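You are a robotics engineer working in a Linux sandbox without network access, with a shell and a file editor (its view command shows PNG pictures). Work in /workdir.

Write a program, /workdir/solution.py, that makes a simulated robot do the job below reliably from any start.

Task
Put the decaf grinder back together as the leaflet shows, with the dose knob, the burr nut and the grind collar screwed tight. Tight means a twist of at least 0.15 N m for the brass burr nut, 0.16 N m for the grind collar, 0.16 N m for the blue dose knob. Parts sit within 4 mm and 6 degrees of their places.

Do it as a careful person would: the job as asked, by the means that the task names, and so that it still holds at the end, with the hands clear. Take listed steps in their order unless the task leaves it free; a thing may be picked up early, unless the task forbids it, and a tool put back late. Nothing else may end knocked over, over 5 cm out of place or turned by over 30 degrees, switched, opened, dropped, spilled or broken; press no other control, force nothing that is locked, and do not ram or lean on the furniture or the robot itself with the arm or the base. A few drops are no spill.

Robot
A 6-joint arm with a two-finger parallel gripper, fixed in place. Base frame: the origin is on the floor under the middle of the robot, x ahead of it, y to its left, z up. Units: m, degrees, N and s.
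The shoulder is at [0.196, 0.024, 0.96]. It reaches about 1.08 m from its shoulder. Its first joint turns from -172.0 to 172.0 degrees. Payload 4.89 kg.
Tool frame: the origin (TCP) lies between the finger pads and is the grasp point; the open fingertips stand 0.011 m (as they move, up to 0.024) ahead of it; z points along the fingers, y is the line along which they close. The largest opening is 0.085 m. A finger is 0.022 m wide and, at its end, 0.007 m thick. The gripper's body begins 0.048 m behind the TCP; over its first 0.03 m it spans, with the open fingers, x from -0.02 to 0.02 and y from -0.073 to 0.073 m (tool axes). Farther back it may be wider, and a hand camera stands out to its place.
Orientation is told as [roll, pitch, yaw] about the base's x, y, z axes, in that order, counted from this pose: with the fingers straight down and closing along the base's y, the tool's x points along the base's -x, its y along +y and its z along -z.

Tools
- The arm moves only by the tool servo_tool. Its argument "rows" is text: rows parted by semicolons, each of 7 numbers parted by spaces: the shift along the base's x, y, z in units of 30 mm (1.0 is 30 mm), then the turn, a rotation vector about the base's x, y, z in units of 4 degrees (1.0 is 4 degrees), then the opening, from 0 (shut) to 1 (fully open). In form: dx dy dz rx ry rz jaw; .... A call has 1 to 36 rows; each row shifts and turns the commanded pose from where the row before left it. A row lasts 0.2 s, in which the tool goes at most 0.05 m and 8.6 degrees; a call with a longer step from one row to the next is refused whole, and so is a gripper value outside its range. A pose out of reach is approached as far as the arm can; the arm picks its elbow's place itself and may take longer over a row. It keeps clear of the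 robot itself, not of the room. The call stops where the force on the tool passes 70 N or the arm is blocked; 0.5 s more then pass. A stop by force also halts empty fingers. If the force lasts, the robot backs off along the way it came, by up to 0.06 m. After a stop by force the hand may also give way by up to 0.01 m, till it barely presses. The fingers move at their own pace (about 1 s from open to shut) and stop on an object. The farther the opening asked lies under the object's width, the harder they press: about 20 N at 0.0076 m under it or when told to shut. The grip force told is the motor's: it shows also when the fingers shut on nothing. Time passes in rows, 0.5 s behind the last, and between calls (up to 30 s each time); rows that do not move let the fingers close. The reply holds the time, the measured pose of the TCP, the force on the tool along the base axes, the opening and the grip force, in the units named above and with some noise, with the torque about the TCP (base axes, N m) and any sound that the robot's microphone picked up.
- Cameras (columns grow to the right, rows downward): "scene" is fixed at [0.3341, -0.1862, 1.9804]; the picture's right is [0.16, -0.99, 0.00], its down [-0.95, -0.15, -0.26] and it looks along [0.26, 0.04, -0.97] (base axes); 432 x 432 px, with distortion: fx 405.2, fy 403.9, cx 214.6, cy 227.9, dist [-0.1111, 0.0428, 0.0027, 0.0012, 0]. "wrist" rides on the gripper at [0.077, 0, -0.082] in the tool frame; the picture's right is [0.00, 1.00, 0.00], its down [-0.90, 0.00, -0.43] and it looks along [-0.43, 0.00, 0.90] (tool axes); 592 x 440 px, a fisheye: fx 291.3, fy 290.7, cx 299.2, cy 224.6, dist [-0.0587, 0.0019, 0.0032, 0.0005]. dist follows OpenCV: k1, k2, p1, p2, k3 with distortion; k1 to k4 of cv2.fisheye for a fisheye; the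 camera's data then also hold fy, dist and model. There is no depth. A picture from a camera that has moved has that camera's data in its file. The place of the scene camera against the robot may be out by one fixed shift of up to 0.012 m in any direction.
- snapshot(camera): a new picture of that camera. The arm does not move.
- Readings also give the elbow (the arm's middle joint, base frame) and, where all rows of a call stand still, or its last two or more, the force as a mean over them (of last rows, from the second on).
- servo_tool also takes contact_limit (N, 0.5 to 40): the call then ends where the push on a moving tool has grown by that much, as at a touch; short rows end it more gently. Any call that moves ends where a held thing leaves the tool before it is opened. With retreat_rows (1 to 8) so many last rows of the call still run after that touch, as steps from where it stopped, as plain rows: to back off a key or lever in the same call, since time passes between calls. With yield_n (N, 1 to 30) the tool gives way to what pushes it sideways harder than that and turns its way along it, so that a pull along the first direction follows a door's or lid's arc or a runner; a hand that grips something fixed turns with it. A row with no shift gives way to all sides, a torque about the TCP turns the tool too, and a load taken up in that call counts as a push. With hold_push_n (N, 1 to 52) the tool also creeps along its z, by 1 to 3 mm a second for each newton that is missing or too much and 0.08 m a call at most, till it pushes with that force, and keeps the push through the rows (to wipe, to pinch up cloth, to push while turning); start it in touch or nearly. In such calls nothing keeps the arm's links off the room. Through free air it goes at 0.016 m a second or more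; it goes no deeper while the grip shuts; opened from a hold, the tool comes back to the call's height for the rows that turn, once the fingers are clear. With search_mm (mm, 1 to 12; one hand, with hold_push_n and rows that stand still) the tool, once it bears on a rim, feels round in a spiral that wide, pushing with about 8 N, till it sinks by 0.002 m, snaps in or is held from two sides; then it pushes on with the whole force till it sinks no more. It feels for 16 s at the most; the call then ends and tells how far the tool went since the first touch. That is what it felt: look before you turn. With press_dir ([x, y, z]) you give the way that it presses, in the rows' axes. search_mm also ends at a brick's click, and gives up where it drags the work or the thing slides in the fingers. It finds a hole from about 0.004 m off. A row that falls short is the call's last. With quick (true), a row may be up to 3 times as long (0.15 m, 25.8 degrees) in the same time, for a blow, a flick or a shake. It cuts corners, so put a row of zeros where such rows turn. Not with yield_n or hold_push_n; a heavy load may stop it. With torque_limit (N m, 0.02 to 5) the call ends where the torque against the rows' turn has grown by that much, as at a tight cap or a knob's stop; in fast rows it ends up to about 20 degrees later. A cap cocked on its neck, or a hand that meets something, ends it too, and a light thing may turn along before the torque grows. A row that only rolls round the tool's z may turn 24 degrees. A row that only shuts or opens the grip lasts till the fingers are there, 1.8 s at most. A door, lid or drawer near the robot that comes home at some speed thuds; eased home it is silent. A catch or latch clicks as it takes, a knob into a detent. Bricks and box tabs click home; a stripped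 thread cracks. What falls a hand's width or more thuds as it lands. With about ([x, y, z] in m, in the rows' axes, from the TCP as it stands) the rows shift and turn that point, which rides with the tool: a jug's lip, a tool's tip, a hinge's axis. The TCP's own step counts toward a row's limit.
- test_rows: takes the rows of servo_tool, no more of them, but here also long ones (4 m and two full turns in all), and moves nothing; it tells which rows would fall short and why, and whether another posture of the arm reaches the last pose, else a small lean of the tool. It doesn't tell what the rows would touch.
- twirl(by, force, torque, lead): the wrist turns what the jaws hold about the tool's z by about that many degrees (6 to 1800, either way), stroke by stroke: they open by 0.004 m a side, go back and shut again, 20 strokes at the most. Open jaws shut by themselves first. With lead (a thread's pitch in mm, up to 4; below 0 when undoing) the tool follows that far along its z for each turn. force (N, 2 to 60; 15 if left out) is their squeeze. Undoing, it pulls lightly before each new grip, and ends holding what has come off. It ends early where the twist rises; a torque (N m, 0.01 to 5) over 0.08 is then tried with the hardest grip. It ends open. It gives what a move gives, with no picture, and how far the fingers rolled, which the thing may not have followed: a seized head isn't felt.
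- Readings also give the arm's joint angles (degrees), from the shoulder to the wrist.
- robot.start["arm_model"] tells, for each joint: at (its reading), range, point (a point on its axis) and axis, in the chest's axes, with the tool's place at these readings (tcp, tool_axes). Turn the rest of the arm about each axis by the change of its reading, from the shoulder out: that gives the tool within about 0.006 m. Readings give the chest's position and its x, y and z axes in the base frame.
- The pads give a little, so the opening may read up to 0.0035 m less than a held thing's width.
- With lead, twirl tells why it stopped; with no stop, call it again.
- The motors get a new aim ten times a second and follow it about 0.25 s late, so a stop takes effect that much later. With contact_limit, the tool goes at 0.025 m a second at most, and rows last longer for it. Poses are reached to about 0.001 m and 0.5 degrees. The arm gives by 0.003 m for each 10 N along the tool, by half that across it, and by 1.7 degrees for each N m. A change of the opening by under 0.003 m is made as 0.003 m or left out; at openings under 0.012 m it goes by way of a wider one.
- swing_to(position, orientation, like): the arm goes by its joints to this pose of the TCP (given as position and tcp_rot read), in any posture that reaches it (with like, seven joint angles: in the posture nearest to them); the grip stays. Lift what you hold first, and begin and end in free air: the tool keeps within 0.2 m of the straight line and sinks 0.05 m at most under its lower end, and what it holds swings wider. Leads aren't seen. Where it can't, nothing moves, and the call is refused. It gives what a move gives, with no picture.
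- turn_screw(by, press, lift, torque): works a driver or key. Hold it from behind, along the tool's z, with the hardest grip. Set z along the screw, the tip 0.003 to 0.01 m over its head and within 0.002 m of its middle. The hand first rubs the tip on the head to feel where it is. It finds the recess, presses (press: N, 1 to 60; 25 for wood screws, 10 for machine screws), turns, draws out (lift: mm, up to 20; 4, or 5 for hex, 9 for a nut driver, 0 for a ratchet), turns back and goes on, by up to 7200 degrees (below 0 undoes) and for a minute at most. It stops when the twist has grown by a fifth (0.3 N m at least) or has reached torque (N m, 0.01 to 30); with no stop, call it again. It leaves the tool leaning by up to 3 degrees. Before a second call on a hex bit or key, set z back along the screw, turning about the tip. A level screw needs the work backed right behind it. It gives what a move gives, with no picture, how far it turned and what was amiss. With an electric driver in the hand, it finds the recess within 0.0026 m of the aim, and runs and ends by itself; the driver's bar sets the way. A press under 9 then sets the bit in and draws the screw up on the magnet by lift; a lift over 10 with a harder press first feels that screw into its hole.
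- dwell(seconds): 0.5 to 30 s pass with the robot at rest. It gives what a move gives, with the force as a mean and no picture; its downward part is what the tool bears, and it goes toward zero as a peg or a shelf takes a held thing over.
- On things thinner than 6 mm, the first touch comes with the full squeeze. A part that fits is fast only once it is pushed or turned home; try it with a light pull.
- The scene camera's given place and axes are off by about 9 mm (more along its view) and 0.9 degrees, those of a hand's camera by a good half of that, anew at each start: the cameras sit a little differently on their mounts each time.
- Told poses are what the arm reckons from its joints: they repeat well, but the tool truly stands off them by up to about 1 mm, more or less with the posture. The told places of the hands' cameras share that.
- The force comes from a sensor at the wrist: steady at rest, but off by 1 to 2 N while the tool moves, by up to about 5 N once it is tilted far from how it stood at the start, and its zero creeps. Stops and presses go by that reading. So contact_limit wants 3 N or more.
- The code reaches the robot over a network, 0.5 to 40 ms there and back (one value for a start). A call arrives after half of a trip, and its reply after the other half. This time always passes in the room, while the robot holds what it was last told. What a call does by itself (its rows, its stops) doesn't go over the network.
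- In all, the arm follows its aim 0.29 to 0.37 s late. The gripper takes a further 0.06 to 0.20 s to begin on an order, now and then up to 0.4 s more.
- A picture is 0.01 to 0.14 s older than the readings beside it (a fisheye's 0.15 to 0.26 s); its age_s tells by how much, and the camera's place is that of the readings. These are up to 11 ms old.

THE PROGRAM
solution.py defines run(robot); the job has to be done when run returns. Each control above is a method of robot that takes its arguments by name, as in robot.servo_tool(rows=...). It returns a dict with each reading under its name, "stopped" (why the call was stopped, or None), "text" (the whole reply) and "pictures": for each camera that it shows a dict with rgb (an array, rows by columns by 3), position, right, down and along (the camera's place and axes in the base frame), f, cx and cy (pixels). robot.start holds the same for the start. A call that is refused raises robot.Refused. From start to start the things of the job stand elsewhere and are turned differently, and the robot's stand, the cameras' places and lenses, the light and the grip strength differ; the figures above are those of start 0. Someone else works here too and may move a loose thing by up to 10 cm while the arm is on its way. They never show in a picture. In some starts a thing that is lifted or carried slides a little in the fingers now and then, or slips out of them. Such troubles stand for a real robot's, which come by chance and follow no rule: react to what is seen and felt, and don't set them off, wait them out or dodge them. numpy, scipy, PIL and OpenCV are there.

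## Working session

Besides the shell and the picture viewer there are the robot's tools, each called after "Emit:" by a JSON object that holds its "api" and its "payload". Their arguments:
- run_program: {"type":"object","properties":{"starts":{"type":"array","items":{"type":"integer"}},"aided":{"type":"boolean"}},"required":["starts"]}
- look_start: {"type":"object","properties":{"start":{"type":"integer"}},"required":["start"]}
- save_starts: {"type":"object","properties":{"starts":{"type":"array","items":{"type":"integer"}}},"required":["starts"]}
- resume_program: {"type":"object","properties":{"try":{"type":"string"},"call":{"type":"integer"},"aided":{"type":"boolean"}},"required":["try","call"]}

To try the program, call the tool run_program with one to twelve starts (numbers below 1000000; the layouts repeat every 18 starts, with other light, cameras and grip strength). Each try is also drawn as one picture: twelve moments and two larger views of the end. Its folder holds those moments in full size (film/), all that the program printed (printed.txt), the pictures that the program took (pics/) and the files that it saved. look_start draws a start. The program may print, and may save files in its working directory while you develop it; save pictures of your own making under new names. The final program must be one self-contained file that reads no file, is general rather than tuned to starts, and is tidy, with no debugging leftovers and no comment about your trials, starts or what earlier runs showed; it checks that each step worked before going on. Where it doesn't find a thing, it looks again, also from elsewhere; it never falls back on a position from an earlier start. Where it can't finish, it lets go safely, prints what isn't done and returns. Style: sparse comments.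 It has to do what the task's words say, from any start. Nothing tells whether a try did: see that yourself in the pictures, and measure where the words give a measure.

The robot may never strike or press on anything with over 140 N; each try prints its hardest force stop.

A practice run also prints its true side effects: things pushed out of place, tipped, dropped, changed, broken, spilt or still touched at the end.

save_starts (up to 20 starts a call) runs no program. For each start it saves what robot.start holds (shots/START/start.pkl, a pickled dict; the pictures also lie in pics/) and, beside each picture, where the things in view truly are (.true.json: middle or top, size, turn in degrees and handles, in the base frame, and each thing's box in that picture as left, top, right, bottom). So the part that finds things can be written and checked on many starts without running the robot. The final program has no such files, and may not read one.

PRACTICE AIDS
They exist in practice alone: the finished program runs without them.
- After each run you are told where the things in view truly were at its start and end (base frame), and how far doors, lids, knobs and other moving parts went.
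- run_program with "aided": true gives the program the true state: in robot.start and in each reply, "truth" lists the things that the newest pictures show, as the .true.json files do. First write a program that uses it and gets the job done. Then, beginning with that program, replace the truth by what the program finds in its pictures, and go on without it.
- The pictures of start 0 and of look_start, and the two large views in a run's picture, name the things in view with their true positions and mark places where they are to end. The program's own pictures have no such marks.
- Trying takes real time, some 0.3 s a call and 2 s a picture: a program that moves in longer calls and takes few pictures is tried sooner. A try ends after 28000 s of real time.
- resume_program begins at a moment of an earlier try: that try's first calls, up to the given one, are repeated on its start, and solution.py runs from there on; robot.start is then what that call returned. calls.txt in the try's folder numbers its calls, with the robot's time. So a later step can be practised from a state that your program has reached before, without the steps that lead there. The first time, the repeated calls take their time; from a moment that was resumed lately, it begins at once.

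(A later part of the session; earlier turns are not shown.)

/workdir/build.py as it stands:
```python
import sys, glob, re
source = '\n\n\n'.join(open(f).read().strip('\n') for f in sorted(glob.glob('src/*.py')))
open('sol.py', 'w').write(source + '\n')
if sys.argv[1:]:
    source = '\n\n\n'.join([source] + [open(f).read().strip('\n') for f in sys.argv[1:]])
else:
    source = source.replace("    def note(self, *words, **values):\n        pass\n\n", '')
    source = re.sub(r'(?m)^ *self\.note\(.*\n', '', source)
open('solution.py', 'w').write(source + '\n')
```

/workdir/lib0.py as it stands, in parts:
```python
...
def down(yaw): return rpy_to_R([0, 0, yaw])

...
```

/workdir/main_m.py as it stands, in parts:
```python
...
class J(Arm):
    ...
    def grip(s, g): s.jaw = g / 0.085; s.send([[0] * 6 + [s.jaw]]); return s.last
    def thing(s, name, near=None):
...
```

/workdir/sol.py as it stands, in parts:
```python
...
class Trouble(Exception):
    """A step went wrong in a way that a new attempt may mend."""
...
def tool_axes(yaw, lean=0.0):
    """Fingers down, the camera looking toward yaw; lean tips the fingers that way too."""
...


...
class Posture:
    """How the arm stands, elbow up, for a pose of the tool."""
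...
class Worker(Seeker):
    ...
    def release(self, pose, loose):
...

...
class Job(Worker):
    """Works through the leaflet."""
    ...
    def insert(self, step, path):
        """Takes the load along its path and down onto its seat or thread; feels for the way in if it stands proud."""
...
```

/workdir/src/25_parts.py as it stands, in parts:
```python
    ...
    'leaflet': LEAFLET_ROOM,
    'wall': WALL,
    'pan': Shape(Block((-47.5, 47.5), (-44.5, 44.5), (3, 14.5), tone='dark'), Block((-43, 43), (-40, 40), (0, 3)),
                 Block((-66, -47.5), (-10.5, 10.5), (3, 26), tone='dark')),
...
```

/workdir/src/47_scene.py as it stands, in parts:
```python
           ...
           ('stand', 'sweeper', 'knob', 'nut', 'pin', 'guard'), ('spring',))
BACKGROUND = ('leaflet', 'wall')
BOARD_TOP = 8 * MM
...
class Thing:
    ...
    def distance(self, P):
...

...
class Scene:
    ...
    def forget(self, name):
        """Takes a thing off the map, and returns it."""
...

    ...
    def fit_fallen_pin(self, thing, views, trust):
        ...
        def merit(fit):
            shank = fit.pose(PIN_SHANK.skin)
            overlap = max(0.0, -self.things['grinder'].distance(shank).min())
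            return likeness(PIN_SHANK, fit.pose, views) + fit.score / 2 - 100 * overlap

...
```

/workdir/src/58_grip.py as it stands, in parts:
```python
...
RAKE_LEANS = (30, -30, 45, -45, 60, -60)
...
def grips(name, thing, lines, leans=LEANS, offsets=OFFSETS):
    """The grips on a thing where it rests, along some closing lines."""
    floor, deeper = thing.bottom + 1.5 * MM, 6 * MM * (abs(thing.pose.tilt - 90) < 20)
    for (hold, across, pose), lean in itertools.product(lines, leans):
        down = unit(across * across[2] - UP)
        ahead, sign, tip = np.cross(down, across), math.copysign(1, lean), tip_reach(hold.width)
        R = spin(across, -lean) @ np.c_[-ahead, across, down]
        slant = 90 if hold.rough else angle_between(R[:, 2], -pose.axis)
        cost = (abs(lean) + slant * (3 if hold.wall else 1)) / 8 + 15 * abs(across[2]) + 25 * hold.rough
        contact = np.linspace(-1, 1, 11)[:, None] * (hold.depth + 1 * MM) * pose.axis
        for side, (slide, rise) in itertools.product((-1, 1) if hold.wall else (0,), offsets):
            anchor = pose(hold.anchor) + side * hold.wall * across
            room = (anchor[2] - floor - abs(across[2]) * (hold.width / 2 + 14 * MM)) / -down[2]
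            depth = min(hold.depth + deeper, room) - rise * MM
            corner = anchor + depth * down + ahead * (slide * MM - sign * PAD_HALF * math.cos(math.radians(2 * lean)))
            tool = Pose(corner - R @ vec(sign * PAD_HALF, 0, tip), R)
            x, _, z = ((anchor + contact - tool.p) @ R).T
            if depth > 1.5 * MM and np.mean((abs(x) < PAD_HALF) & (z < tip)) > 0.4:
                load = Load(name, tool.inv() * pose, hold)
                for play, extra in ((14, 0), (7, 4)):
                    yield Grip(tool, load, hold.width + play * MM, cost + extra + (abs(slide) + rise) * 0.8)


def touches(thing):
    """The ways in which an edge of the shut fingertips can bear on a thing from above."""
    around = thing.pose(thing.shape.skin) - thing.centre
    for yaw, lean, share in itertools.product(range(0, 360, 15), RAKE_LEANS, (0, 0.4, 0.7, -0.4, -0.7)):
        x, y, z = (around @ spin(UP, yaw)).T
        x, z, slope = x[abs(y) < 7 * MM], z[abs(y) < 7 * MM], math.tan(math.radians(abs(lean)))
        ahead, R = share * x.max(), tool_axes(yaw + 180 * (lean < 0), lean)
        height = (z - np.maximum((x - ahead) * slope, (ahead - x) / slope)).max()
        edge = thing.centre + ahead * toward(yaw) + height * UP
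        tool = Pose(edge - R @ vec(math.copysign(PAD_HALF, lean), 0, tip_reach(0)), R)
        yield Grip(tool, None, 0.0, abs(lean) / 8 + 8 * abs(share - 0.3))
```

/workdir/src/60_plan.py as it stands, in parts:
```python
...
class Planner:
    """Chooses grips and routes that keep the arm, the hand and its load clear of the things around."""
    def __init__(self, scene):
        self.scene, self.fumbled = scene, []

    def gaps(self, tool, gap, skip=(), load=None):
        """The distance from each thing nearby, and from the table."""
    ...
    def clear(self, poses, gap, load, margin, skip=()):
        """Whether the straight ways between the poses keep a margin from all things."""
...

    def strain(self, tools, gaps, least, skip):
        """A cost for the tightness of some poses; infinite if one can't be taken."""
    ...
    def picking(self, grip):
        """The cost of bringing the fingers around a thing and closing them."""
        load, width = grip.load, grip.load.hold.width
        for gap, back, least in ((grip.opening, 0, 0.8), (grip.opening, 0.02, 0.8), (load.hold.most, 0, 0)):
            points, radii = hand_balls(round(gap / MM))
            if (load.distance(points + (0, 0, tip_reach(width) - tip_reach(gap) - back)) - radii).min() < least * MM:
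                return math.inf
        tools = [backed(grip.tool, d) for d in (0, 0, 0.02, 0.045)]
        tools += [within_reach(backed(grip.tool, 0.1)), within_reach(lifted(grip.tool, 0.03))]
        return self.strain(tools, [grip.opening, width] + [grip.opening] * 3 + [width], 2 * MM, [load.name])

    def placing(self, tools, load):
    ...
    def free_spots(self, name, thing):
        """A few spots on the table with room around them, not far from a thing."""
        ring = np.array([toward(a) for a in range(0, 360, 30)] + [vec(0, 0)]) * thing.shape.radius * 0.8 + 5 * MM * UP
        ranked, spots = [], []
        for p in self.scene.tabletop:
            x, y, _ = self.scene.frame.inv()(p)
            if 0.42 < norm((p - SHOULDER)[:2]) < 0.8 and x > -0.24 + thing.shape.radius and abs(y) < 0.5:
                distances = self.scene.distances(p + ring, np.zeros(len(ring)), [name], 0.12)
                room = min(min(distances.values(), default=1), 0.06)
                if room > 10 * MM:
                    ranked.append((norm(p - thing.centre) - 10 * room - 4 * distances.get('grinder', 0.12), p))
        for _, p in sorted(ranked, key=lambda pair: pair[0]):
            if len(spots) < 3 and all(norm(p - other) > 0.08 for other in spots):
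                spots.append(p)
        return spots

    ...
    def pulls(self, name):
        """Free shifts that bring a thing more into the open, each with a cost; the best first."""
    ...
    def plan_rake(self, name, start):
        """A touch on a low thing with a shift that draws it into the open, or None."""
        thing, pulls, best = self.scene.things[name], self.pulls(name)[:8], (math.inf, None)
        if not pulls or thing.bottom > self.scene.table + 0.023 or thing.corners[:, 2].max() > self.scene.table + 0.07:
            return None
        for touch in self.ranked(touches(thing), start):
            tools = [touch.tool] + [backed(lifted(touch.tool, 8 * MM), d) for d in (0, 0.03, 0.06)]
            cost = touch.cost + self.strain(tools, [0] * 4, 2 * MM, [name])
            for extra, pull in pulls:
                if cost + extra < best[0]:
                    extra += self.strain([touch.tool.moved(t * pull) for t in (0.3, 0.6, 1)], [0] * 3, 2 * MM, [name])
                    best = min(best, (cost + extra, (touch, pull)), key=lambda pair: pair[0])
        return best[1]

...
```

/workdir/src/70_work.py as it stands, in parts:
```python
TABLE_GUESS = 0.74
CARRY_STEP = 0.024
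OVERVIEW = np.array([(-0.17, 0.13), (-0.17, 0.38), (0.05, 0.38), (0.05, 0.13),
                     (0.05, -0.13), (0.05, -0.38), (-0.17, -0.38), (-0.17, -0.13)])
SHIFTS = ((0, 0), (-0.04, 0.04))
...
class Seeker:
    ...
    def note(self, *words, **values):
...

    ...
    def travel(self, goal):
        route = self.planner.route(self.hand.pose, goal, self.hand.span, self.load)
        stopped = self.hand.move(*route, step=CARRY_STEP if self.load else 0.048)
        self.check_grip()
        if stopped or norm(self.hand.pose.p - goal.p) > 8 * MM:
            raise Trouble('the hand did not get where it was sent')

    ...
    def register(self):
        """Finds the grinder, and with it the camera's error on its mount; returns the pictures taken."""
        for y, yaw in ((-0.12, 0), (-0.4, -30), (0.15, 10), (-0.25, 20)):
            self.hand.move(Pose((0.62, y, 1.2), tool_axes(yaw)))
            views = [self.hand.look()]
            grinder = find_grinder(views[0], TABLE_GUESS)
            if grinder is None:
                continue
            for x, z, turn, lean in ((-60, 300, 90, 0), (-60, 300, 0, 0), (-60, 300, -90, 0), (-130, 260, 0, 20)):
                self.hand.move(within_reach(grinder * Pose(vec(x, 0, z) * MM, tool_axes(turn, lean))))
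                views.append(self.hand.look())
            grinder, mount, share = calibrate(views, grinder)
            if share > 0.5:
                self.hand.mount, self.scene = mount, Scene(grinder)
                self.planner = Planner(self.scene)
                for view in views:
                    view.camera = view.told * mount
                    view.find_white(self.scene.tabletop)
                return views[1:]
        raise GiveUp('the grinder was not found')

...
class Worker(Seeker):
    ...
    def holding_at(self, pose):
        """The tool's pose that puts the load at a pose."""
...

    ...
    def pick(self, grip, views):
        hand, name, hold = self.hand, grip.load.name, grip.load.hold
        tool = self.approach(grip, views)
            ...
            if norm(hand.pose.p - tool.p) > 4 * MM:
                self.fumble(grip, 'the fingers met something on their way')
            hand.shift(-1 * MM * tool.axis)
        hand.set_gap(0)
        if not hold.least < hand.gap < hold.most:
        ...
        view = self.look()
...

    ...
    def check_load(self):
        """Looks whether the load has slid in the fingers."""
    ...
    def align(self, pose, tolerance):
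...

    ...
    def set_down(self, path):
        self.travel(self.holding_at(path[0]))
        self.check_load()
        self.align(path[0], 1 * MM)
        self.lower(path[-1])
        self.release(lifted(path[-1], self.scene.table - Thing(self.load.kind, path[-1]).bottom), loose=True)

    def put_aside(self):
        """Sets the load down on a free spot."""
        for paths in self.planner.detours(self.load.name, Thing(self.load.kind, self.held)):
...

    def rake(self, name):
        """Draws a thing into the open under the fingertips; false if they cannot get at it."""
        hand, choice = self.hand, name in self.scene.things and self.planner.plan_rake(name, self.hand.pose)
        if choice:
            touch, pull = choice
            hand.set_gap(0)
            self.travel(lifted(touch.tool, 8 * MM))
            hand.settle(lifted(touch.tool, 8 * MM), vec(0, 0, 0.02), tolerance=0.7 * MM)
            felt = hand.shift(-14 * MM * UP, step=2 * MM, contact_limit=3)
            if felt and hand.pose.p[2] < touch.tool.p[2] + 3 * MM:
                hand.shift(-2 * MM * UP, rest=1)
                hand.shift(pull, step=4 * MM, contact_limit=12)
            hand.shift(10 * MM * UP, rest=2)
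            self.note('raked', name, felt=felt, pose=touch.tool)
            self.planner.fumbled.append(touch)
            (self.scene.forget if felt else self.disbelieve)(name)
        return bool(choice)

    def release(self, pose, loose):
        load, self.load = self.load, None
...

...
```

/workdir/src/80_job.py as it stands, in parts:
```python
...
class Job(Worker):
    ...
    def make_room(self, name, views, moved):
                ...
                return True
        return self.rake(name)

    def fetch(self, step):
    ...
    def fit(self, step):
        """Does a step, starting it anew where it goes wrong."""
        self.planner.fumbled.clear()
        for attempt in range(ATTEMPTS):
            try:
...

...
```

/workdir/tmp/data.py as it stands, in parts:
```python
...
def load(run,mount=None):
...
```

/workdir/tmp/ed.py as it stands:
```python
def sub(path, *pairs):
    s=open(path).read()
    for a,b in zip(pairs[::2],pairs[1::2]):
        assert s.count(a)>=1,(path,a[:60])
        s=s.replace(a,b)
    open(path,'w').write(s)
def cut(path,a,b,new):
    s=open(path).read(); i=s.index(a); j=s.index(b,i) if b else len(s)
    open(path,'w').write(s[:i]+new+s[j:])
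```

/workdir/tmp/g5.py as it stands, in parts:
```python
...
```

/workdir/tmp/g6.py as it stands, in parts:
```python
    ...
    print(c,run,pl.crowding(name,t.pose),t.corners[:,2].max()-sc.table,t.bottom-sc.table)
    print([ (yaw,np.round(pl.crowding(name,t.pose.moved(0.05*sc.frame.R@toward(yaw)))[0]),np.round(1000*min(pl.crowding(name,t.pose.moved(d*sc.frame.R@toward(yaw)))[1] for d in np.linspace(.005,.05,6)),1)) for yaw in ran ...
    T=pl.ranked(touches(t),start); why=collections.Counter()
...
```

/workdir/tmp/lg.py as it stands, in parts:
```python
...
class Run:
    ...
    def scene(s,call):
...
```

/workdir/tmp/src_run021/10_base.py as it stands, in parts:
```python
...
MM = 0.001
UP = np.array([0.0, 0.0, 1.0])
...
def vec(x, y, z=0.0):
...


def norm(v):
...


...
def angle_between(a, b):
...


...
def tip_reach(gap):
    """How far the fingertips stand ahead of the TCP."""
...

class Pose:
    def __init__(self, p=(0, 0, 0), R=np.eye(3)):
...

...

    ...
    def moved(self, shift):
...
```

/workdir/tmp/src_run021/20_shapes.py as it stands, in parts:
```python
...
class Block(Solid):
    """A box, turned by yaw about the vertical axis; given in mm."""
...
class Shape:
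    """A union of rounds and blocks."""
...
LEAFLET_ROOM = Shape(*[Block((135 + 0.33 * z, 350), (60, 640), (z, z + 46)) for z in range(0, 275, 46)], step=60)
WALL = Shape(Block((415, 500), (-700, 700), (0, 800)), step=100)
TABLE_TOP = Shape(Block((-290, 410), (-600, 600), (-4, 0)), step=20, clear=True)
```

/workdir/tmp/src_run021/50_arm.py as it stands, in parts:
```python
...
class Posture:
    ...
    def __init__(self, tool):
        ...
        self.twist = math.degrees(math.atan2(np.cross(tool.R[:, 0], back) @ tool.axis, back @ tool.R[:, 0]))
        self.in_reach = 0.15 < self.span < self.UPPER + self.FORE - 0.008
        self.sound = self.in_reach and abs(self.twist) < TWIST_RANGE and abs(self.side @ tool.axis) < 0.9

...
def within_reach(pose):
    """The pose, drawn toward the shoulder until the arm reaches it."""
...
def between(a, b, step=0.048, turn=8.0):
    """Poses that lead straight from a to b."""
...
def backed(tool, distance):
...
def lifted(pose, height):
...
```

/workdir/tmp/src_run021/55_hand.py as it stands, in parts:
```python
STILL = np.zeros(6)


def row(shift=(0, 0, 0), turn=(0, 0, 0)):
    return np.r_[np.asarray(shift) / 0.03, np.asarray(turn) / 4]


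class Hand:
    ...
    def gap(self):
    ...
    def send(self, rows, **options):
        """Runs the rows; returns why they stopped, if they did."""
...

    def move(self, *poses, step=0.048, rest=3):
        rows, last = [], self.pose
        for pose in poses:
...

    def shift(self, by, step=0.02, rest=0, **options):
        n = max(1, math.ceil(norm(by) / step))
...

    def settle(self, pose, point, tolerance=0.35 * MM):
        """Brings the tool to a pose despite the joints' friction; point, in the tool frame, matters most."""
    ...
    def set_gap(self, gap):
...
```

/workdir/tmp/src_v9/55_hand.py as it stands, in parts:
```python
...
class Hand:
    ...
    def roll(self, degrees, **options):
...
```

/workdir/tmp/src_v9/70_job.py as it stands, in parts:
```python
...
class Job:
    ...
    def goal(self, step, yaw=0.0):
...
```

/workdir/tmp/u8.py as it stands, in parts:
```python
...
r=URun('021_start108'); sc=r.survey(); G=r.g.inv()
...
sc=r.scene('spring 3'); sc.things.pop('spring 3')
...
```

View /workdir/runs/022_start115/film.png

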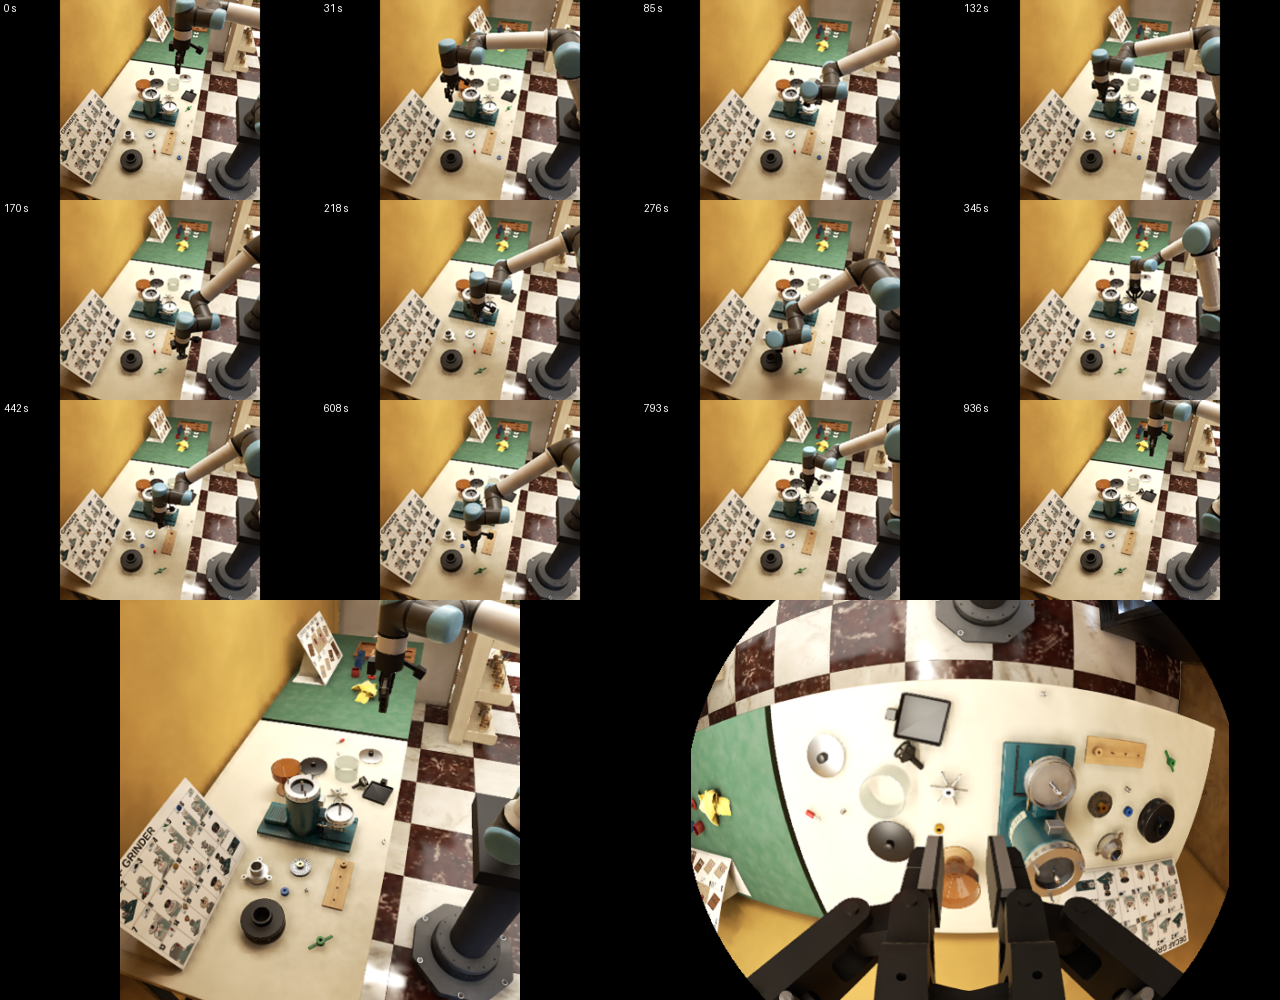

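```bash
cd /workdir && cat > tmp/e5.py <<'E'
from ed import *
S,W,J,F,G,P,H,A='src/47_scene.py','src/70_work.py','src/80_job.py','src/45_find.py','src/58_grip.py','src/60_plan.py','src/55_hand.py','src/50_arm.py'
sub('src/20_shapes.py',"WALL = Shape","PLATE_ROOM = Shape(Block((-170, 143.5), (-74, 74), (0, 17.5)), step=60)\nWALL = Shape")
sub('src/25_parts.py',"    'wall': WALL,\n","    'plate': PLATE_ROOM,\n    'wall': WALL,\n")
sub(S,"BACKGROUND = ('leaflet', 'wall')","# Room that the hand keeps out of, but that is not looked for in pictures.\nBACKGROUND = ('leaflet', 'plate', 'wall')",
"self.things['grinder'].distance(shank)","self.things['plate'].distance(shank)")
sub(A,"        self.in_reach = 0.15 < self.span <","        off_the_body = 0.15 + 1.6 * max(0.0, 0.945 - self.knuckle[2])\n        self.in_reach = off_the_body < self.span <")
sub(G,"            room = (anchor[2] - floor - abs(across[2]) * (hold.width / 2 + 14 * MM)) / -down[2]\n",
"            room = (anchor[2] - floor - abs(across[2]) * (hold.width / 2 + 14 * MM) - tip_advance(hold.width)) / -down[2]\n")
sub('src/10_base.py',"class Pose:",'''def tip_advance(gap):
    """How much farther the fingertips get when they shut from a gap."""
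    return max(0.0, tip_reach(0) - tip_reach(gap))


class Pose:''')
sub(P,'''        tools = [backed(grip.tool, d) for d in (0, 0, 0.02, 0.045)]
        tools += [within_reach(backed(grip.tool, 0.1)), within_reach(lifted(grip.tool, 0.03))]
        return self.strain(tools, [grip.opening, width] + [grip.opening] * 3 + [width], 2 * MM, [load.name])
''','''        gaps = [grip.opening, width] + [width / 2, 0] * load.hold.rough
        tools = [grip.tool] * len(gaps) + [backed(grip.tool, d) for d in (0.02, 0.045)]
        tools += [within_reach(backed(grip.tool, 0.1)), within_reach(lifted(grip.tool, 0.03))]
        return self.strain(tools, gaps + [grip.opening] * 3 + [width], 2 * MM, [load.name])
''',
'''        """A few spots on the table with room around them, not far from a thing."""''','''        """A few spots on the table with room around them, not far from a thing."""''',
"            if len(spots) < 3 and all(norm(p - other) > 0.08 for other in spots):","            if len(spots) < 3 and all(norm((p - other)[:2]) > 0.08 for other in spots + self.taken):",
"        self.scene, self.fumbled = scene, []\n","        self.scene, self.fumbled, self.taken = scene, [], []\n")
cut(H,"    def move(self","    def shift",'''    def move(self, *poses, step=0.048, rest=3, wary_below=-math.inf):
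        """Goes through some poses; the last descent under a height is slow and ends at a touch."""
        rows, last, heights = [], self.pose, []
        for pose in poses:
            if rows and angle_between(rows[-1][:3], pose.p - last.p) > 60:
                rows.append(STILL)
            for now in between(last, pose, step):
                rows.append(row(now.p - last.p, Rotation.from_matrix(now.R @ last.R.T).as_rotvec(degrees=True)))
                last = now
        heights = self.pose.p[2] + np.cumsum([0] + [r[2] * ROW_SHIFT for r in rows])
        brisk = np.flatnonzero(heights > min(wary_below, heights.max() - 10 * MM))[-1]
        if brisk == len(rows):
            return self.send(rows + [STILL] * rest)
        return brisk and self.send(rows[:brisk]) or self.send(rows[brisk:] + [STILL] * rest, contact_limit=12)

'''.replace("rows, last, heights = [], self.pose, []","rows, last = [], self.pose"))
sub(H,"STILL = np.zeros(6)\n","STILL = np.zeros(6)\nROW_SHIFT, ROW_TURN = 0.03, 4\n","np.asarray(shift) / 0.03, np.asarray(turn) / 4]","np.asarray(shift) / ROW_SHIFT, np.asarray(turn) / ROW_TURN]")
sub(W,'''        route = self.planner.route(self.hand.pose, goal, self.hand.span, self.load)
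        stopped = self.hand.move(*route, step=CARRY_STEP if self.load else 0.048)
''','''        """Takes the hand to a pose; warily where it comes down among things that may have been moved."""
        route = self.planner.route(self.hand.pose, goal, self.hand.span, self.load)
        among = goal.p[2] - self.planner.gaps(goal, self.hand.span, load=self.load)[1] + TALLEST_PART
        stopped = self.hand.move(*route, step=CARRY_STEP if self.load else 0.048, wary_below=among)
''',"CARRY_STEP = 0.024\n","CARRY_STEP = 0.024\nTALLEST_PART = 0.1\n",
"            hand.shift(-1 * MM * tool.axis)\n","            hand.shift(-(tip_advance(grip.opening) + 0.8 * MM) * tool.axis)\n",
'''        self.travel(self.holding_at(path[0]))
        self.check_load()
        self.align(path[0], 1 * MM)
''','''        try:
            self.travel(self.holding_at(path[0]))
        except Trouble:
            self.planner.taken.append(path[0](self.load.shape.middle))
            raise
        self.check_load()
        self.align(path[0], 1 * MM)
''')
cut(W,"    def rake(","    def release",'''    def rake(self, name):
        """Draws a thing into the open under the fingertips; false if they cannot get at it."""
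        hand, choice = self.hand, name in self.scene.things and self.planner.plan_rake(name, self.hand.pose)
        if choice:
            touch, pull = choice
            hand.set_gap(0)
            self.travel(lifted(touch.tool, 8 * MM))
            hand.settle(lifted(touch.tool, 8 * MM), vec(0, 0, 0.02), tolerance=0.7 * MM)
            hand.shift(-14 * MM * UP, step=2 * MM, contact_limit=3)
            if hand.pose.p[2] < touch.tool.p[2] + 5 * MM:
                hand.shift(-2 * MM * UP, rest=1)
                hand.shift(pull, step=4 * MM, contact_limit=12)
            hand.shift(10 * MM * UP, rest=2)
            self.note('raked', name, pose=touch.tool)
            self.planner.fumbled.append(touch)
            self.scene.forget(name)
        return bool(choice)

''')
sub(G,'''bear on a thing from above."""
    around = thing.pose(thing.shape.skin) - thing.centre
    for yaw, lean, share in itertools.product(range(0, 360, 15), RAKE_LEANS, (0, 0.4, 0.7, -0.4, -0.7)):''',
'''bear on a thing; best behind it, if it can roll."""
    around, ideal = thing.pose(thing.shape.skin) - thing.centre, 0.3 if thing.pose.tilt < 5 else 1.4
    for yaw, lean, share in itertools.product(range(0, 360, 15), RAKE_LEANS, (-0.6, 0, 0.4, 0.7, 1, 1.4)):''',
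"        ahead, R = share * x.max(), tool_axes","        ahead, R = min(share * x.max(), x.max() + 3 * MM), tool_axes",
"8 * abs(share - 0.3)","20 * abs(share - ideal)")
sub(P,'''            for extra, pull in pulls:
''','''            for extra, pull in pulls:
                extra += (angle_between(pull, touch.tool.axis * (-1, -1, 0)) / 20) ** 2
''',"self.pulls(name)[:8]","self.pulls(name)")
sub(J,"        return self.rake(name)\n","        moved.append(name)\n        return moved.count(name) < 5 and self.rake(name)\n",
"        self.planner.fumbled.clear()\n","        self.planner = Planner(self.scene)\n")
E
PYTHONDONTWRITEBYTECODE=1 python3 tmp/e5.py; python3 build.py; awk 'length>120{print FILENAME": "FNR}' solution.py
(python3 tmp/g5.py 0 > tmp/o0.txt & python3 tmp/g5.py 1 > tmp/o1.txt; wait); cat tmp/o0.txt tmp/o1.txt | grep "nudge\|NONE\|rror" | cut -c1-200
```

```text
solution.py: 1296
7 guard plate [73 56 33] 108 -163 nudge(ax[-0.  -0.9 -0.5] y[-1.  0.  0.] by[-25.  43.] drag c9) nudge(ax[ 0.2 -0.8 -0.5] y[-1.  -0.3  0. ] by[-35.  35.] drag c9) nudge(ax[ 0.4 -0.8 -0.5] y[0.9 0.5 0.
3 spring edge [-4 80  8] 0 0 nudge(ax[-0.  -0.7 -0.7] y[-1.  0.  0.] by[-13.  48.] drag c13) direct(l0 s0 w11 c1+0) 16s
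4 spring plate [ 39 -53  24] 90 -105 NONE nb [] 9s
2 nut edge [-30  84   6] 0 0 nudge(ax[ 0.  -0.7 -0.7] y[-1. -0.  0.] by[-0. 50.] drag c12) direct(l0 s0 w20 c0+0) 12s
2 sweeper edge [18 84 11] 90 -103 nudge(ax[-0.2 -0.7 -0.7] y[-1.   0.3  0. ] by[13. 48.] drag c15) to90+0(l45 s0 w22 c28+0)  16s
4 sweeper plate [33 70 29] 90 44 nudge(ax[ 0.4 -0.8 -0.5] y[0.9 0.5 0. ] by[-25.  43.] drag c29) to90+0(l15 s15 w22 c23+3)  14s
2 guard plate [-102   68   33] 108 -35 nudge(ax[-0.2 -0.7 -0.7] y[-1.   0.3  0. ] by[13. 48.] drag c7) to90+6(l15 s0 w44 c41+1)  61s
6 spring edge [ 57 -83   6] 90 13 nudge(ax[ 0.6  0.6 -0.5] y[ 0.7 -0.7  0. ] by[-35. -35.] drag c38) to90+0(l22 s0 w17 c45+8)  19s
6 spring plate [-60  33  24] 90 -81 NONE nb [] 12s
1 sweeper plate [-61  35  29] 90 -1 nudge(ax[ 0.  -0.7 -0.7] y[-1. -0.  0.] by[13. 48.] drag c48) to90+0(l30 s0 w21 c46+11)  13s
```

```bash
cd /workdir && python3 - <<'E'
import sys; sys.path.insert(0,'tmp')
from ed import *
sub('src/58_grip.py',"""            room = (anchor[2] - floor - abs(across[2]) * (hold.width / 2 + 14 * MM) - tip_advance(hold.width)) / -down[2]
            depth = min(hold.depth + deeper, room) - rise * MM
""","""            room = anchor[2] - floor - abs(across[2]) * (hold.width / 2 + 14 * MM) - tip_advance(hold.width)
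            depth = min(hold.depth + deeper, room / -down[2]) - rise * MM
""")
E
python3 build.py; (timeout 570 python3 tmp/mock.py 0 p0 > tmp/o0.txt 2>&1 & timeout 570 python3 tmp/mock.py 0 p1 > tmp/o1.txt 2>&1; wait); cat tmp/o0.txt tmp/o1.txt | grep -v "is assembled" | sed 's/np.float64//g' | cut -c1-200
```

```text
runs/010_start0 cpu 23 sim 865 pics 96 picks 17 {} 
runs/010_start3 cpu 22 sim 855 pics 96 picks 17 {} 
runs/011_start20 cpu 23 sim 863 pics 96 picks 17 {} 
runs/011_start27 cpu 24 sim 888 pics 100 picks 18 {} 
runs/012_start38 cpu 24 sim 862 pics 96 picks 17 {} 
runs/012_start47 cpu 25 sim 886 pics 96 picks 17 {} 
runs/010_start1 cpu 20 sim 872 pics 96 picks 17 {} 
runs/010_start6 cpu 19 sim 870 pics 96 picks 17 {} 
runs/011_start22 cpu 23 sim 859 pics 96 picks 17 {} 
runs/011_start30 cpu 20 sim 854 pics 96 picks 17 {} 
runs/012_start40 cpu 22 sim 859 pics 96 picks 17 {} 
runs/012_start49 cpu 26 sim 869 pics 96 picks 17 {('hopper', 'star'): (-1.4)} 
runs/010_start10 cpu 21 sim 864 pics 96 picks 17 {} 
runs/010_start8 cpu 22 sim 892 pics 100 picks 18 {} 
runs/011_start23 cpu 24 sim 869 pics 96 picks 17 {} 
runs/011_start31 cpu 29 sim 869 pics 96 picks 17 {('hopper', 'star'): (-1.3)} 
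runs/012_start41 cpu 24 sim 870 pics 96 picks 17 {} 
runs/012_start51 cpu 22 sim 871 pics 96 picks 17 {} 
runs/010_start12 cpu 22 sim 858 pics 96 picks 17 {} 
runs/010_start9 cpu 22 sim 861 pics 96 picks 17 {} 
runs/011_start26 cpu 23 sim 893 pics 100 picks 18 {} 
runs/011_start32 cpu 22 sim 861 pics 96 picks 17 {} 
runs/012_start43 cpu 19 sim 860 pics 96 picks 17 {} 
runs/012_start52 cpu 20 sim 853 pics 96 picks 17 {} 
```

```bash
cd /workdir && cat > dev/edge.py <<'E'
# practice only: lets parts fall beside or on the plate, to test the recovery
import random
EDGE_DONE = set()
_insert = Job.insert
def insert(self, step, path):
    rnd = random.Random(step.name + os.getcwd().split('start')[-1]); sc, load = self.scene, self.load
    share = 0.75 if step.kind in ('sweeper', 'knob', 'nut', 'pin', 'guard') else 0.5 if step.kind in ('star', 'burr', 'spring', 'carrier') else 0
    if step.name in EDGE_DONE or rnd.random() > share: return _insert(self, step, path)
    EDGE_DONE.add(step.name)
    for k in range(400):
        side = rnd.choice((1, -1)); lean = rnd.choice((20, 30, 45, 55, -30, -45))
        R = sc.frame.R @ tool_axes(-90 * side + rnd.uniform(-30, 30) + 180 * (lean < 0), lean)
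        low = (load.corners @ R.T)[:, 2].min() - (R @ load.centre)[2]
        p = sc.frame(vec(rnd.uniform(-0.15, 0.06), side * rnd.uniform(0.06, 0.088), rnd.uniform(0.028, 0.07) - low))
        tool = Pose(p - R @ load.centre, R)
        if Posture(tool).sound and self.planner.clear([tool, backed(tool, 0.08)], load.hold.free, load, 5 * MM): break
    else: return _insert(self, step, path)
    self.travel(tool); self.note('dropped', step.name, pose=self.held)
    self.release(self.held, True); sc.forget(step.name)
    raise Trouble('(let fall)')
Job.insert = insert
_fit2 = Job.fit
def fit(self, step):
    if step.on and step.on not in self.scene.things: return
    try: _fit2(self, step)
    except GiveUp as why:
        print('   FAILED', why); self.note('failed', step.name); self.load = None
Job.fit = fit
E
python3 build.py dev/log.py dev/edge.py; rm -rf tmp/src_run023; cp -r src tmp/src_run023
```

```text
(no output)
```

Emit:
{"api": "run_program", "payload": {"starts": [116,117,118,119,120,121,122,123], "aided": true}}

```text
start 116: the program ran to its end; ended at 2160 s after 835 calls; force stops 0; side effects: none; picture: runs/023_start116/film.png
truly, at the start (base frame, m): grounds pan middle [0.612, -0.306, 0.753], turned -3.0 degrees; dosing star middle [0.704, -0.153, 0.753], turned -67.0 degrees; green sweeper middle [0.59, -0.005, 0.748], turned 46.0 degrees; clear doser ring middle [0.787, -0.303, 0.771], turned -103.0 degrees; silver doser lid middle [0.65, -0.483, 0.755], turned 17.0 degrees; lower burr middle [0.747, 0.134, 0.753], turned -128.0 degrees; small spring middle [0.727, 0.451, 0.748], turned 47.0 degrees; upper burr carrier middle [0.876, 0.173, 0.767], turned -65.0 degrees; red stop pin middle [0.647, 0.424, 0.763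], turned -105.0 degrees; bean hopper middle [0.933, -0.17, 0.795], turned -115.0 degrees; finger guard middle [0.862, -0.535, 0.77], turned -47.0 degrees; black hopper lid middle [1.055, -0.386, 0.755], turned -104.0 degrees; blue dose knob middle [0.576, 0.062, 0.747], turned -43.0 degrees; brass burr nut middle [0.93, 0.297, 0.747], turned 3.0 degrees; grind collar middle [0.855, 0.424, 0.769], turned -173.0 degrees; peg board middle [0.655, 0.19, 0.751], turned -90.0 degrees
truly, at the end (base frame, m): grounds pan middle [0.692, 0.0, 0.771], turned -90.0 degrees; dosing star middle [0.701, 0.0, 0.848], turned 30.0 degrees; clear doser ring middle [0.7, 0.001, 0.866], turned -88.0 degrees; silver doser lid middle [0.7, 0.001, 0.906], turned 47.0 degrees; bean hopper middle [0.82, 0.0, 1.014], turned -100.0 degrees; black hopper lid middle [0.819, 0.0, 1.073], turned -89.0 degrees; grind collar middle [0.82, 0.0, 0.947], turned 157.0 degrees; decaf grinder body middle [0.806, -0.001, 0.845], turned -90.0 degrees
pan: it is not where it was
star: (let fall)
sweeper: (let fall)
burr: (let fall)
nut: (let fall)
spring 1: (let fall)
spring 3: it slipped out of the fingers
carrier: (let fall)
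pin: (let fall)
guard: (let fall)
guard: it slipped out of the fingers
The grinder is assembled.
time 2160.2 calls 835 cpu 283

start 117: the program ran to its end; ended at 2150 s after 785 calls; force stops 0; side effects: none; picture: runs/023_start117/film.png
truly, at the start (base frame, m): grounds pan middle [0.674, -0.337, 0.753], turned 10.0 degrees; dosing star middle [0.773, -0.196, 0.753], turned -129.0 degrees; green sweeper middle [0.69, -0.195, 0.748], turned -88.0 degrees; clear doser ring middle [0.856, -0.346, 0.771], turned -91.0 degrees; silver doser lid middle [0.719, -0.519, 0.755], turned -165.0 degrees; lower burr middle [0.679, 0.379, 0.753], turned 6.0 degrees; small spring middle [0.699, 0.268, 0.748], turned -135.0 degrees; small spring middle [0.637, 0.222, 0.748], turned -117.0 degrees; upper burr carrier middle [0.899, 0.137, 0.767], turned 150.0 degrees; red stop pin middle [0.861, 0.222, 0.763], turned 96.0 degrees; bean hopper middle [0.95, -0.221, 0.795], turned -86.0 degrees; finger guard middle [0.854, -0.491, 0.77], turned 45.0 degrees; black hopper lid middle [1.104, -0.228, 0.755], turned 108.0 degrees; blue dose knob middle [0.803, 0.219, 0.747], turned -66.0 degrees; brass burr nut middle [0.659, -0.007, 0.747], turned 136.0 degrees; grind collar middle [0.892, 0.362, 0.769], turned -17.0 degrees
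truly, at the end (base frame, m): grounds pan middle [0.742, -0.049, 0.771], turned -90.0 degrees; dosing star middle [0.749, -0.05, 0.848], turned 32.0 degrees; clear doser ring middle [0.75, -0.05, 0.866], turned -75.0 degrees; silver doser lid middle [0.751, -0.051, 0.906], turned -135.0 degrees; bean hopper middle [0.87, -0.05, 1.014], turned -72.0 degrees; black hopper lid middle [0.87, -0.05, 1.073], turned 109.0 degrees; grind collar middle [0.87, -0.05, 0.947], turned -45.0 degrees; decaf grinder body middle [0.857, -0.052, 0.845], turned -90.0 degrees
star: (let fall)
sweeper: (let fall)
knob: (let fall)
burr: (let fall)
nut: (let fall)
spring 1: it slipped out of the fingers
spring 1: it slipped out of the fingers
spring 2: (let fall)
carrier: (let fall)
pin: (let fall)
The grinder is assembled.
time 2149.7 calls 785 cpu 242

start 118: the program ran to its end; ended at 1723 s after 619 calls; force stops 0; side effects: none; picture: runs/023_start118/film.png
truly, at the start (base frame, m): grounds pan middle [0.52, -0.276, 0.753], turned -155.0 degrees; dosing star middle [0.666, -0.144, 0.753], turned -87.0 degrees; green sweeper middle [0.58, -0.15, 0.748], turned 62.0 degrees; clear doser ring middle [0.682, -0.263, 0.771], turned -14.0 degrees; silver doser lid middle [0.647, -0.444, 0.755], turned 105.0 degrees; lower burr middle [0.703, 0.183, 0.753], turned 16.0 degrees; upper burr carrier middle [0.849, 0.169, 0.767], turned -89.0 degrees; red stop pin middle [0.544, 0.115, 0.763], turned -4.0 degrees; bean hopper middle [0.937, -0.105, 0.778], turned 37.0 degrees; finger guard middle [0.816, -0.362, 0.77], turned -53.0 degrees; black hopper lid middle [0.941, -0.329, 0.755], turned -71.0 degrees; blue dose knob middle [0.535, 0.192, 0.747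], turned -132.0 degrees; brass burr nut middle [0.664, 0.299, 0.747], turned -170.0 degrees; grind collar middle [0.806, 0.321, 0.769], turned 2.0 degrees; peg board middle [0.605, 0.19, 0.751], turned -90.0 degrees
truly, at the end (base frame, m): grounds pan middle [0.642, 0.0, 0.771], turned -90.0 degrees; clear doser ring middle [0.651, 0.001, 0.866], turned 1.0 degrees; silver doser lid middle [0.651, 0.001, 0.906], turned 135.0 degrees; bean hopper middle [0.77, 0.0, 1.014], turned 41.0 degrees; black hopper lid middle [0.77, 0.0, 1.073], turned -56.0 degrees; grind collar middle [0.77, 0.0, 0.947], turned -28.0 degrees; decaf grinder body middle [0.757, -0.002, 0.845], turned -90.0 degrees
star: (let fall)
sweeper: (let fall)
knob: (let fall)
nut: (let fall)
pin: (let fall)
guard: (let fall)
The grinder is assembled.
time 1723.1 calls 619 cpu 172

start 119: the program ran to its end; ended at 1878 s after 718 calls; force stops 0; side effects: none; picture: runs/023_start119/film.png
truly, at the start (base frame, m): grounds pan middle [0.551, -0.184, 0.753], turned -5.0 degrees; dosing star middle [0.664, -0.089, 0.753], turned -87.0 degrees; green sweeper middle [0.532, -0.066, 0.748], turned -68.0 degrees; clear doser ring middle [0.693, -0.204, 0.771], turned -100.0 degrees; silver doser lid middle [0.659, -0.397, 0.755], turned -106.0 degrees; lower burr middle [0.519, 0.202, 0.753], turned -111.0 degrees; upper burr carrier middle [0.845, 0.205, 0.767], turned 161.0 degrees; red stop pin middle [0.753, 0.198, 0.763], turned -42.0 degrees; bean hopper middle [0.847, -0.108, 0.795], turned -81.0 degrees; finger guard middle [0.527, -0.33, 0.77], turned -175.0 degrees; black hopper lid middle [0.949, -0.38, 0.755], turned 145.0 degrees; blue dose knob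 middle [0.88, 0.384, 0.747], turned 138.0 degrees; brass burr nut middle [0.826, 0.427, 0.747], turned -150.0 degrees; grind collar middle [0.629, 0.494, 0.769], turned 134.0 degrees
truly, at the end (base frame, m): grounds pan middle [0.642, 0.049, 0.771], turned -90.0 degrees; clear doser ring middle [0.65, 0.049, 0.866], turned -86.0 degrees; silver doser lid middle [0.65, 0.049, 0.906], turned -75.0 degrees; red stop pin middle [0.77, -0.019, 0.913], turned -102.0 degrees; bean hopper middle [0.77, 0.05, 1.014], turned -67.0 degrees; black hopper lid middle [0.77, 0.05, 1.073], turned 175.0 degrees; grind collar middle [0.77, 0.05, 0.947], turned 94.0 degrees; decaf grinder body middle [0.757, 0.048, 0.845], turned -90.0 degrees
star: (let fall)
sweeper: (let fall)
knob: (let fall)
knob: it is not where it was
burr: (let fall)
spring 2: (let fall)
pin: (let fall)
guard: (let fall)
guard: it slipped out of the fingers
The grinder is assembled.
time 1877.6 calls 718 cpu 148

start 120: the program ran to its end; ended at 3279 s after 1404 calls; force stops 0; side effects: none; picture: runs/023_start120/film.png
truly, at the start (base frame, m): grounds pan middle [0.274, -0.443, 0.753], turned -47.0 degrees; dosing star middle [0.504, -0.427, 0.753], turned -134.0 degrees; green sweeper middle [0.363, -0.358, 0.748], turned -34.0 degrees; clear doser ring middle [0.379, -0.505, 0.771], turned -142.0 degrees; silver doser lid middle [0.289, -0.641, 0.755], turned 60.0 degrees; lower burr middle [0.517, -0.178, 0.753], turned -123.0 degrees; upper burr carrier middle [0.745, -0.25, 0.767], turned -123.0 degrees; red stop pin middle [0.48, -0.36, 0.763], turned 87.0 degrees; bean hopper middle [0.741, -0.585, 0.79], turned 136.0 degrees; finger guard middle [0.417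, -0.809, 0.77], turned 166.0 degrees; black hopper lid middle [0.489, -0.676, 0.755], turned -156.0 degrees; blue dose knob middle [0.802, 0.011, 0.747], turned 59.0 degrees; brass burr nut middle [0.696, -0.183, 0.747], turned 89.0 degrees; grind collar middle [0.88, -0.133, 0.769], turned 75.0 degrees
truly, at the end (base frame, m): grounds pan middle [0.56, -0.277, 0.771], turned -135.0 degrees; clear doser ring middle [0.566, -0.283, 0.866], turned -112.0 degrees; silver doser lid middle [0.565, -0.283, 0.906], turned 105.0 degrees; upper burr carrier middle [1.021, -0.159, 0.767], turned -85.0 degrees; red stop pin middle [0.601, -0.416, 0.913], turned 35.0 degrees; bean hopper middle [0.65, -0.368, 1.012], turned 136.0 degrees; black hopper lid middle [0.65, -0.368, 1.071], turned -125.0 degrees; grind collar middle [0.651, -0.367, 0.947], turned 47.0 degrees; decaf grinder body middle [0.64, -0.359, 0.845], turned -135.0 degrees
star: (let fall)
sweeper: (let fall)
sweeper: it does not go down on its seat
sweeper: the fingers met something on their way
sweeper: the fingers met something on their way
knob: (let fall)
burr: (let fall)
nut: (let fall)
nut: the fingers missed it
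nut: the fingers missed it
nut: the fingers missed it
nut: the fingers missed it
nut: it slipped out of the fingers
nut: it does not go down on its seat
nut: it does not go down on its seat
nut: it slipped out of the fingers
nut: the fingers missed it
   FAILED the nut could not be fitted
spring 1: (let fall)
spring 1: it slipped out of the fingers
spring 2: (let fall)
spring 3: (let fall)
carrier: it slipped out of the fingers
carrier: it slipped out of the fingers
carrier: it does not go down on its seat
carrier: it slipped out of the fingers
carrier: it does not go down on its seat
carrier: it does not go down on its seat
carrier: it does not go down on its seat
carrier: it does not go down on its seat
carrier: it does not go down on its seat
carrier: it does not go down on its seat
   FAILED the carrier could not be fitted
pin: (let fall)
guard: (let fall)
guard: it slipped out of the fingers
The grinder is assembled.
time 3278.7 calls 1404 cpu 376

start 121: the program ran to its end; ended at 2362 s after 910 calls; force stops 0; side effects: none; picture: runs/023_start121/film.png
truly, at the start (base frame, m): grounds pan middle [0.622, -0.308, 0.753], turned 3.0 degrees; dosing star middle [0.694, -0.156, 0.753], turned -52.0 degrees; green sweeper middle [0.59, -0.117, 0.748], turned -132.0 degrees; clear doser ring middle [0.745, -0.27, 0.771], turned -90.0 degrees; silver doser lid middle [0.776, -0.391, 0.755], turned -1.0 degrees; lower burr middle [0.557, -0.008, 0.753], turned -153.0 degrees; upper burr carrier middle [0.901, 0.214, 0.767], turned 9.0 degrees; red stop pin middle [0.827, 0.138, 0.763], turned -67.0 degrees; bean hopper middle [0.769, -0.131, 0.779], turned -103.0 degrees; finger guard middle [0.956, -0.349, 0.77], turned 127.0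 degrees; black hopper lid middle [1.084, -0.258, 0.755], turned 54.0 degrees; blue dose knob middle [0.811, 0.302, 0.747], turned -144.0 degrees; brass burr nut middle [0.785, 0.192, 0.747], turned -39.0 degrees; grind collar middle [0.84, 0.411, 0.769], turned 22.0 degrees
truly, at the end (base frame, m): grounds pan middle [0.692, -0.001, 0.771], turned -90.0 degrees; green sweeper middle [0.751, 0.098, 0.75], turned -133.0 degrees; clear doser ring middle [0.7, 0.0, 0.866], turned -75.0 degrees; silver doser lid middle [0.7, 0.0, 0.906], turned 29.0 degrees; red stop pin middle [0.82, -0.069, 0.913], turned 144.0 degrees; bean hopper middle [0.82, 0.0, 1.014], turned -137.0 degrees; black hopper lid middle [0.819, 0.0, 1.073], turned 70.0 degrees; grind collar middle [0.82, 0.0, 0.947], turned -8.0 degrees; decaf grinder body middle [0.806, -0.002, 0.845], turned -90.0 degrees
star: (let fall)
sweeper: (let fall)
sweeper: the fingers missed it
sweeper: the fingers missed it
sweeper: the fingers missed it
sweeper: the fingers met something on their way
sweeper: the fingers met something on their way
sweeper: the fingers met something on their way
sweeper: the fingers missed it
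sweeper: the fingers missed it
sweeper: the fingers missed it
   FAILED the sweeper could not be fitted
knob: (let fall)
burr: (let fall)
nut: (let fall)
spring 1: (let fall)
spring 3: the fingers met something on their way
spring 3: the fingers met something on their way
spring 3: (let fall)
carrier: (let fall)
pin: (let fall)
pin: it does not lie as it did
hopper: it does not go down on its seat
The grinder is assembled.
time 2361.9 calls 910 cpu 401

start 122: the program ran to its end; ended at 1849 s after 707 calls; force stops 0; side effects: none; picture: runs/023_start122/film.png
truly, at the start (base frame, m): grounds pan middle [0.186, -0.423, 0.753], turned -41.0 degrees; dosing star middle [0.317, -0.38, 0.753], turned -157.0 degrees; green sweeper middle [0.334, -0.236, 0.748], turned 72.0 degrees; clear doser ring middle [0.271, -0.511, 0.771], turned -136.0 degrees; silver doser lid middle [0.146, -0.61, 0.755], turned -16.0 degrees; lower burr middle [0.663, 0.033, 0.753], turned 161.0 degrees; small spring middle [0.516, 0.003, 0.748], turned -128.0 degrees; upper burr carrier middle [0.668, -0.201, 0.767], turned -150.0 degrees; red stop pin middle [0.578, -0.287, 0.763], turned -109.0 degrees; bean hopper middle [0.609, -0.623, 0.79], turned -176.0 degrees; finger guard middle [0.384, -0.825, 0.77], turned -106.0 degrees; black hopper lid middle [0.343, -0.637, 0.755], turned -144.0 degrees; blue dose knob middle [0.862, -0.055, 0.747], turned -148.0 degrees; brass burr nut middle [0.624, -0.125, 0.747], turned 70.0 degrees; grind collar middle [0.793, -0.129, 0.769], turned 139.0 degrees
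truly, at the end (base frame, m): grounds pan middle [0.419, -0.277, 0.771], turned -135.0 degrees; dosing star middle [0.424, -0.283, 0.848], turned -135.0 degrees; clear doser ring middle [0.425, -0.284, 0.866], turned -107.0 degrees; silver doser lid middle [0.424, -0.284, 0.906], turned 29.0 degrees; bean hopper middle [0.51, -0.367, 1.014], turned -175.0 degrees; black hopper lid middle [0.51, -0.367, 1.073], turned -114.0 degrees; grind collar middle [0.509, -0.367, 0.947], turned 111.0 degrees; decaf grinder body middle [0.499, -0.359, 0.845], turned -135.0 degrees
sweeper: (let fall)
knob: (let fall)
knob: the hand did not get where it was sent
knob: the hand did not get where it was sent
knob: the hand did not get where it was sent
knob: the hand did not get where it was sent
knob: the hand did not get where it was sent
burr: (let fall)
spring 1: (let fall)
spring 2: (let fall)
carrier: (let fall)
carrier: it is not where it was
pin: (let fall)
guard: (let fall)
The grinder is assembled.
time 1848.9 calls 707 cpu 144

start 123: the program ran to its end; ended at 1758 s after 649 calls; force stops 0; side effects: none; picture: runs/023_start123/film.png
truly, at the start (base frame, m): grounds pan middle [0.411, -0.209, 0.753], turned 71.0 degrees; dosing star middle [0.535, -0.148, 0.753], turned 100.0 degrees; green sweeper middle [0.39, -0.004, 0.748], turned -57.0 degrees; clear doser ring middle [0.545, -0.27, 0.771], turned -90.0 degrees; silver doser lid middle [0.498, -0.401, 0.755], turned 22.0 degrees; lower burr middle [0.558, 0.166, 0.753], turned -3.0 degrees; small spring middle [0.414, 0.364, 0.748], turned -43.0 degrees; small spring middle [0.703, 0.339, 0.748], turned -73.0 degrees; small spring middle [0.365, 0.098, 0.748], turned 17.0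 degrees; upper burr carrier middle [0.661, 0.145, 0.767], turned 7.0 degrees; red stop pin middle [0.499, 0.125, 0.763], turned -127.0 degrees; bean hopper middle [0.855, -0.064, 0.79], turned 3.0 degrees; finger guard middle [0.855, -0.381, 0.77], turned -84.0 degrees; black hopper lid middle [0.715, -0.306, 0.755], turned -82.0 degrees; blue dose knob middle [0.386, 0.208, 0.747], turned 29.0 degrees; brass burr nut middle [0.554, 0.443, 0.747], turned 1.0 degrees
truly, at the end (base frame, m): grounds pan middle [0.491, 0.0, 0.771], turned -90.0 degrees; clear doser ring middle [0.501, -0.001, 0.866], turned -61.0 degrees; silver doser lid middle [0.502, -0.001, 0.906], turned 66.0 degrees; bean hopper middle [0.62, 0.0, 1.014], turned 2.0 degrees; black hopper lid middle [0.621, 0.001, 1.073], turned -66.0 degrees; grind collar middle [0.62, 0.0, 0.947], turned 47.0 degrees; decaf grinder body middle [0.606, -0.002, 0.845], turned -90.0 degrees
knob: (let fall)
nut: (let fall)
nut: it is not where it was
spring 2: (let fall)
carrier: (let fall)
pin: (let fall)
guard: (let fall)
The grinder is assembled.
time 1757.8 calls 649 cpu 168
```

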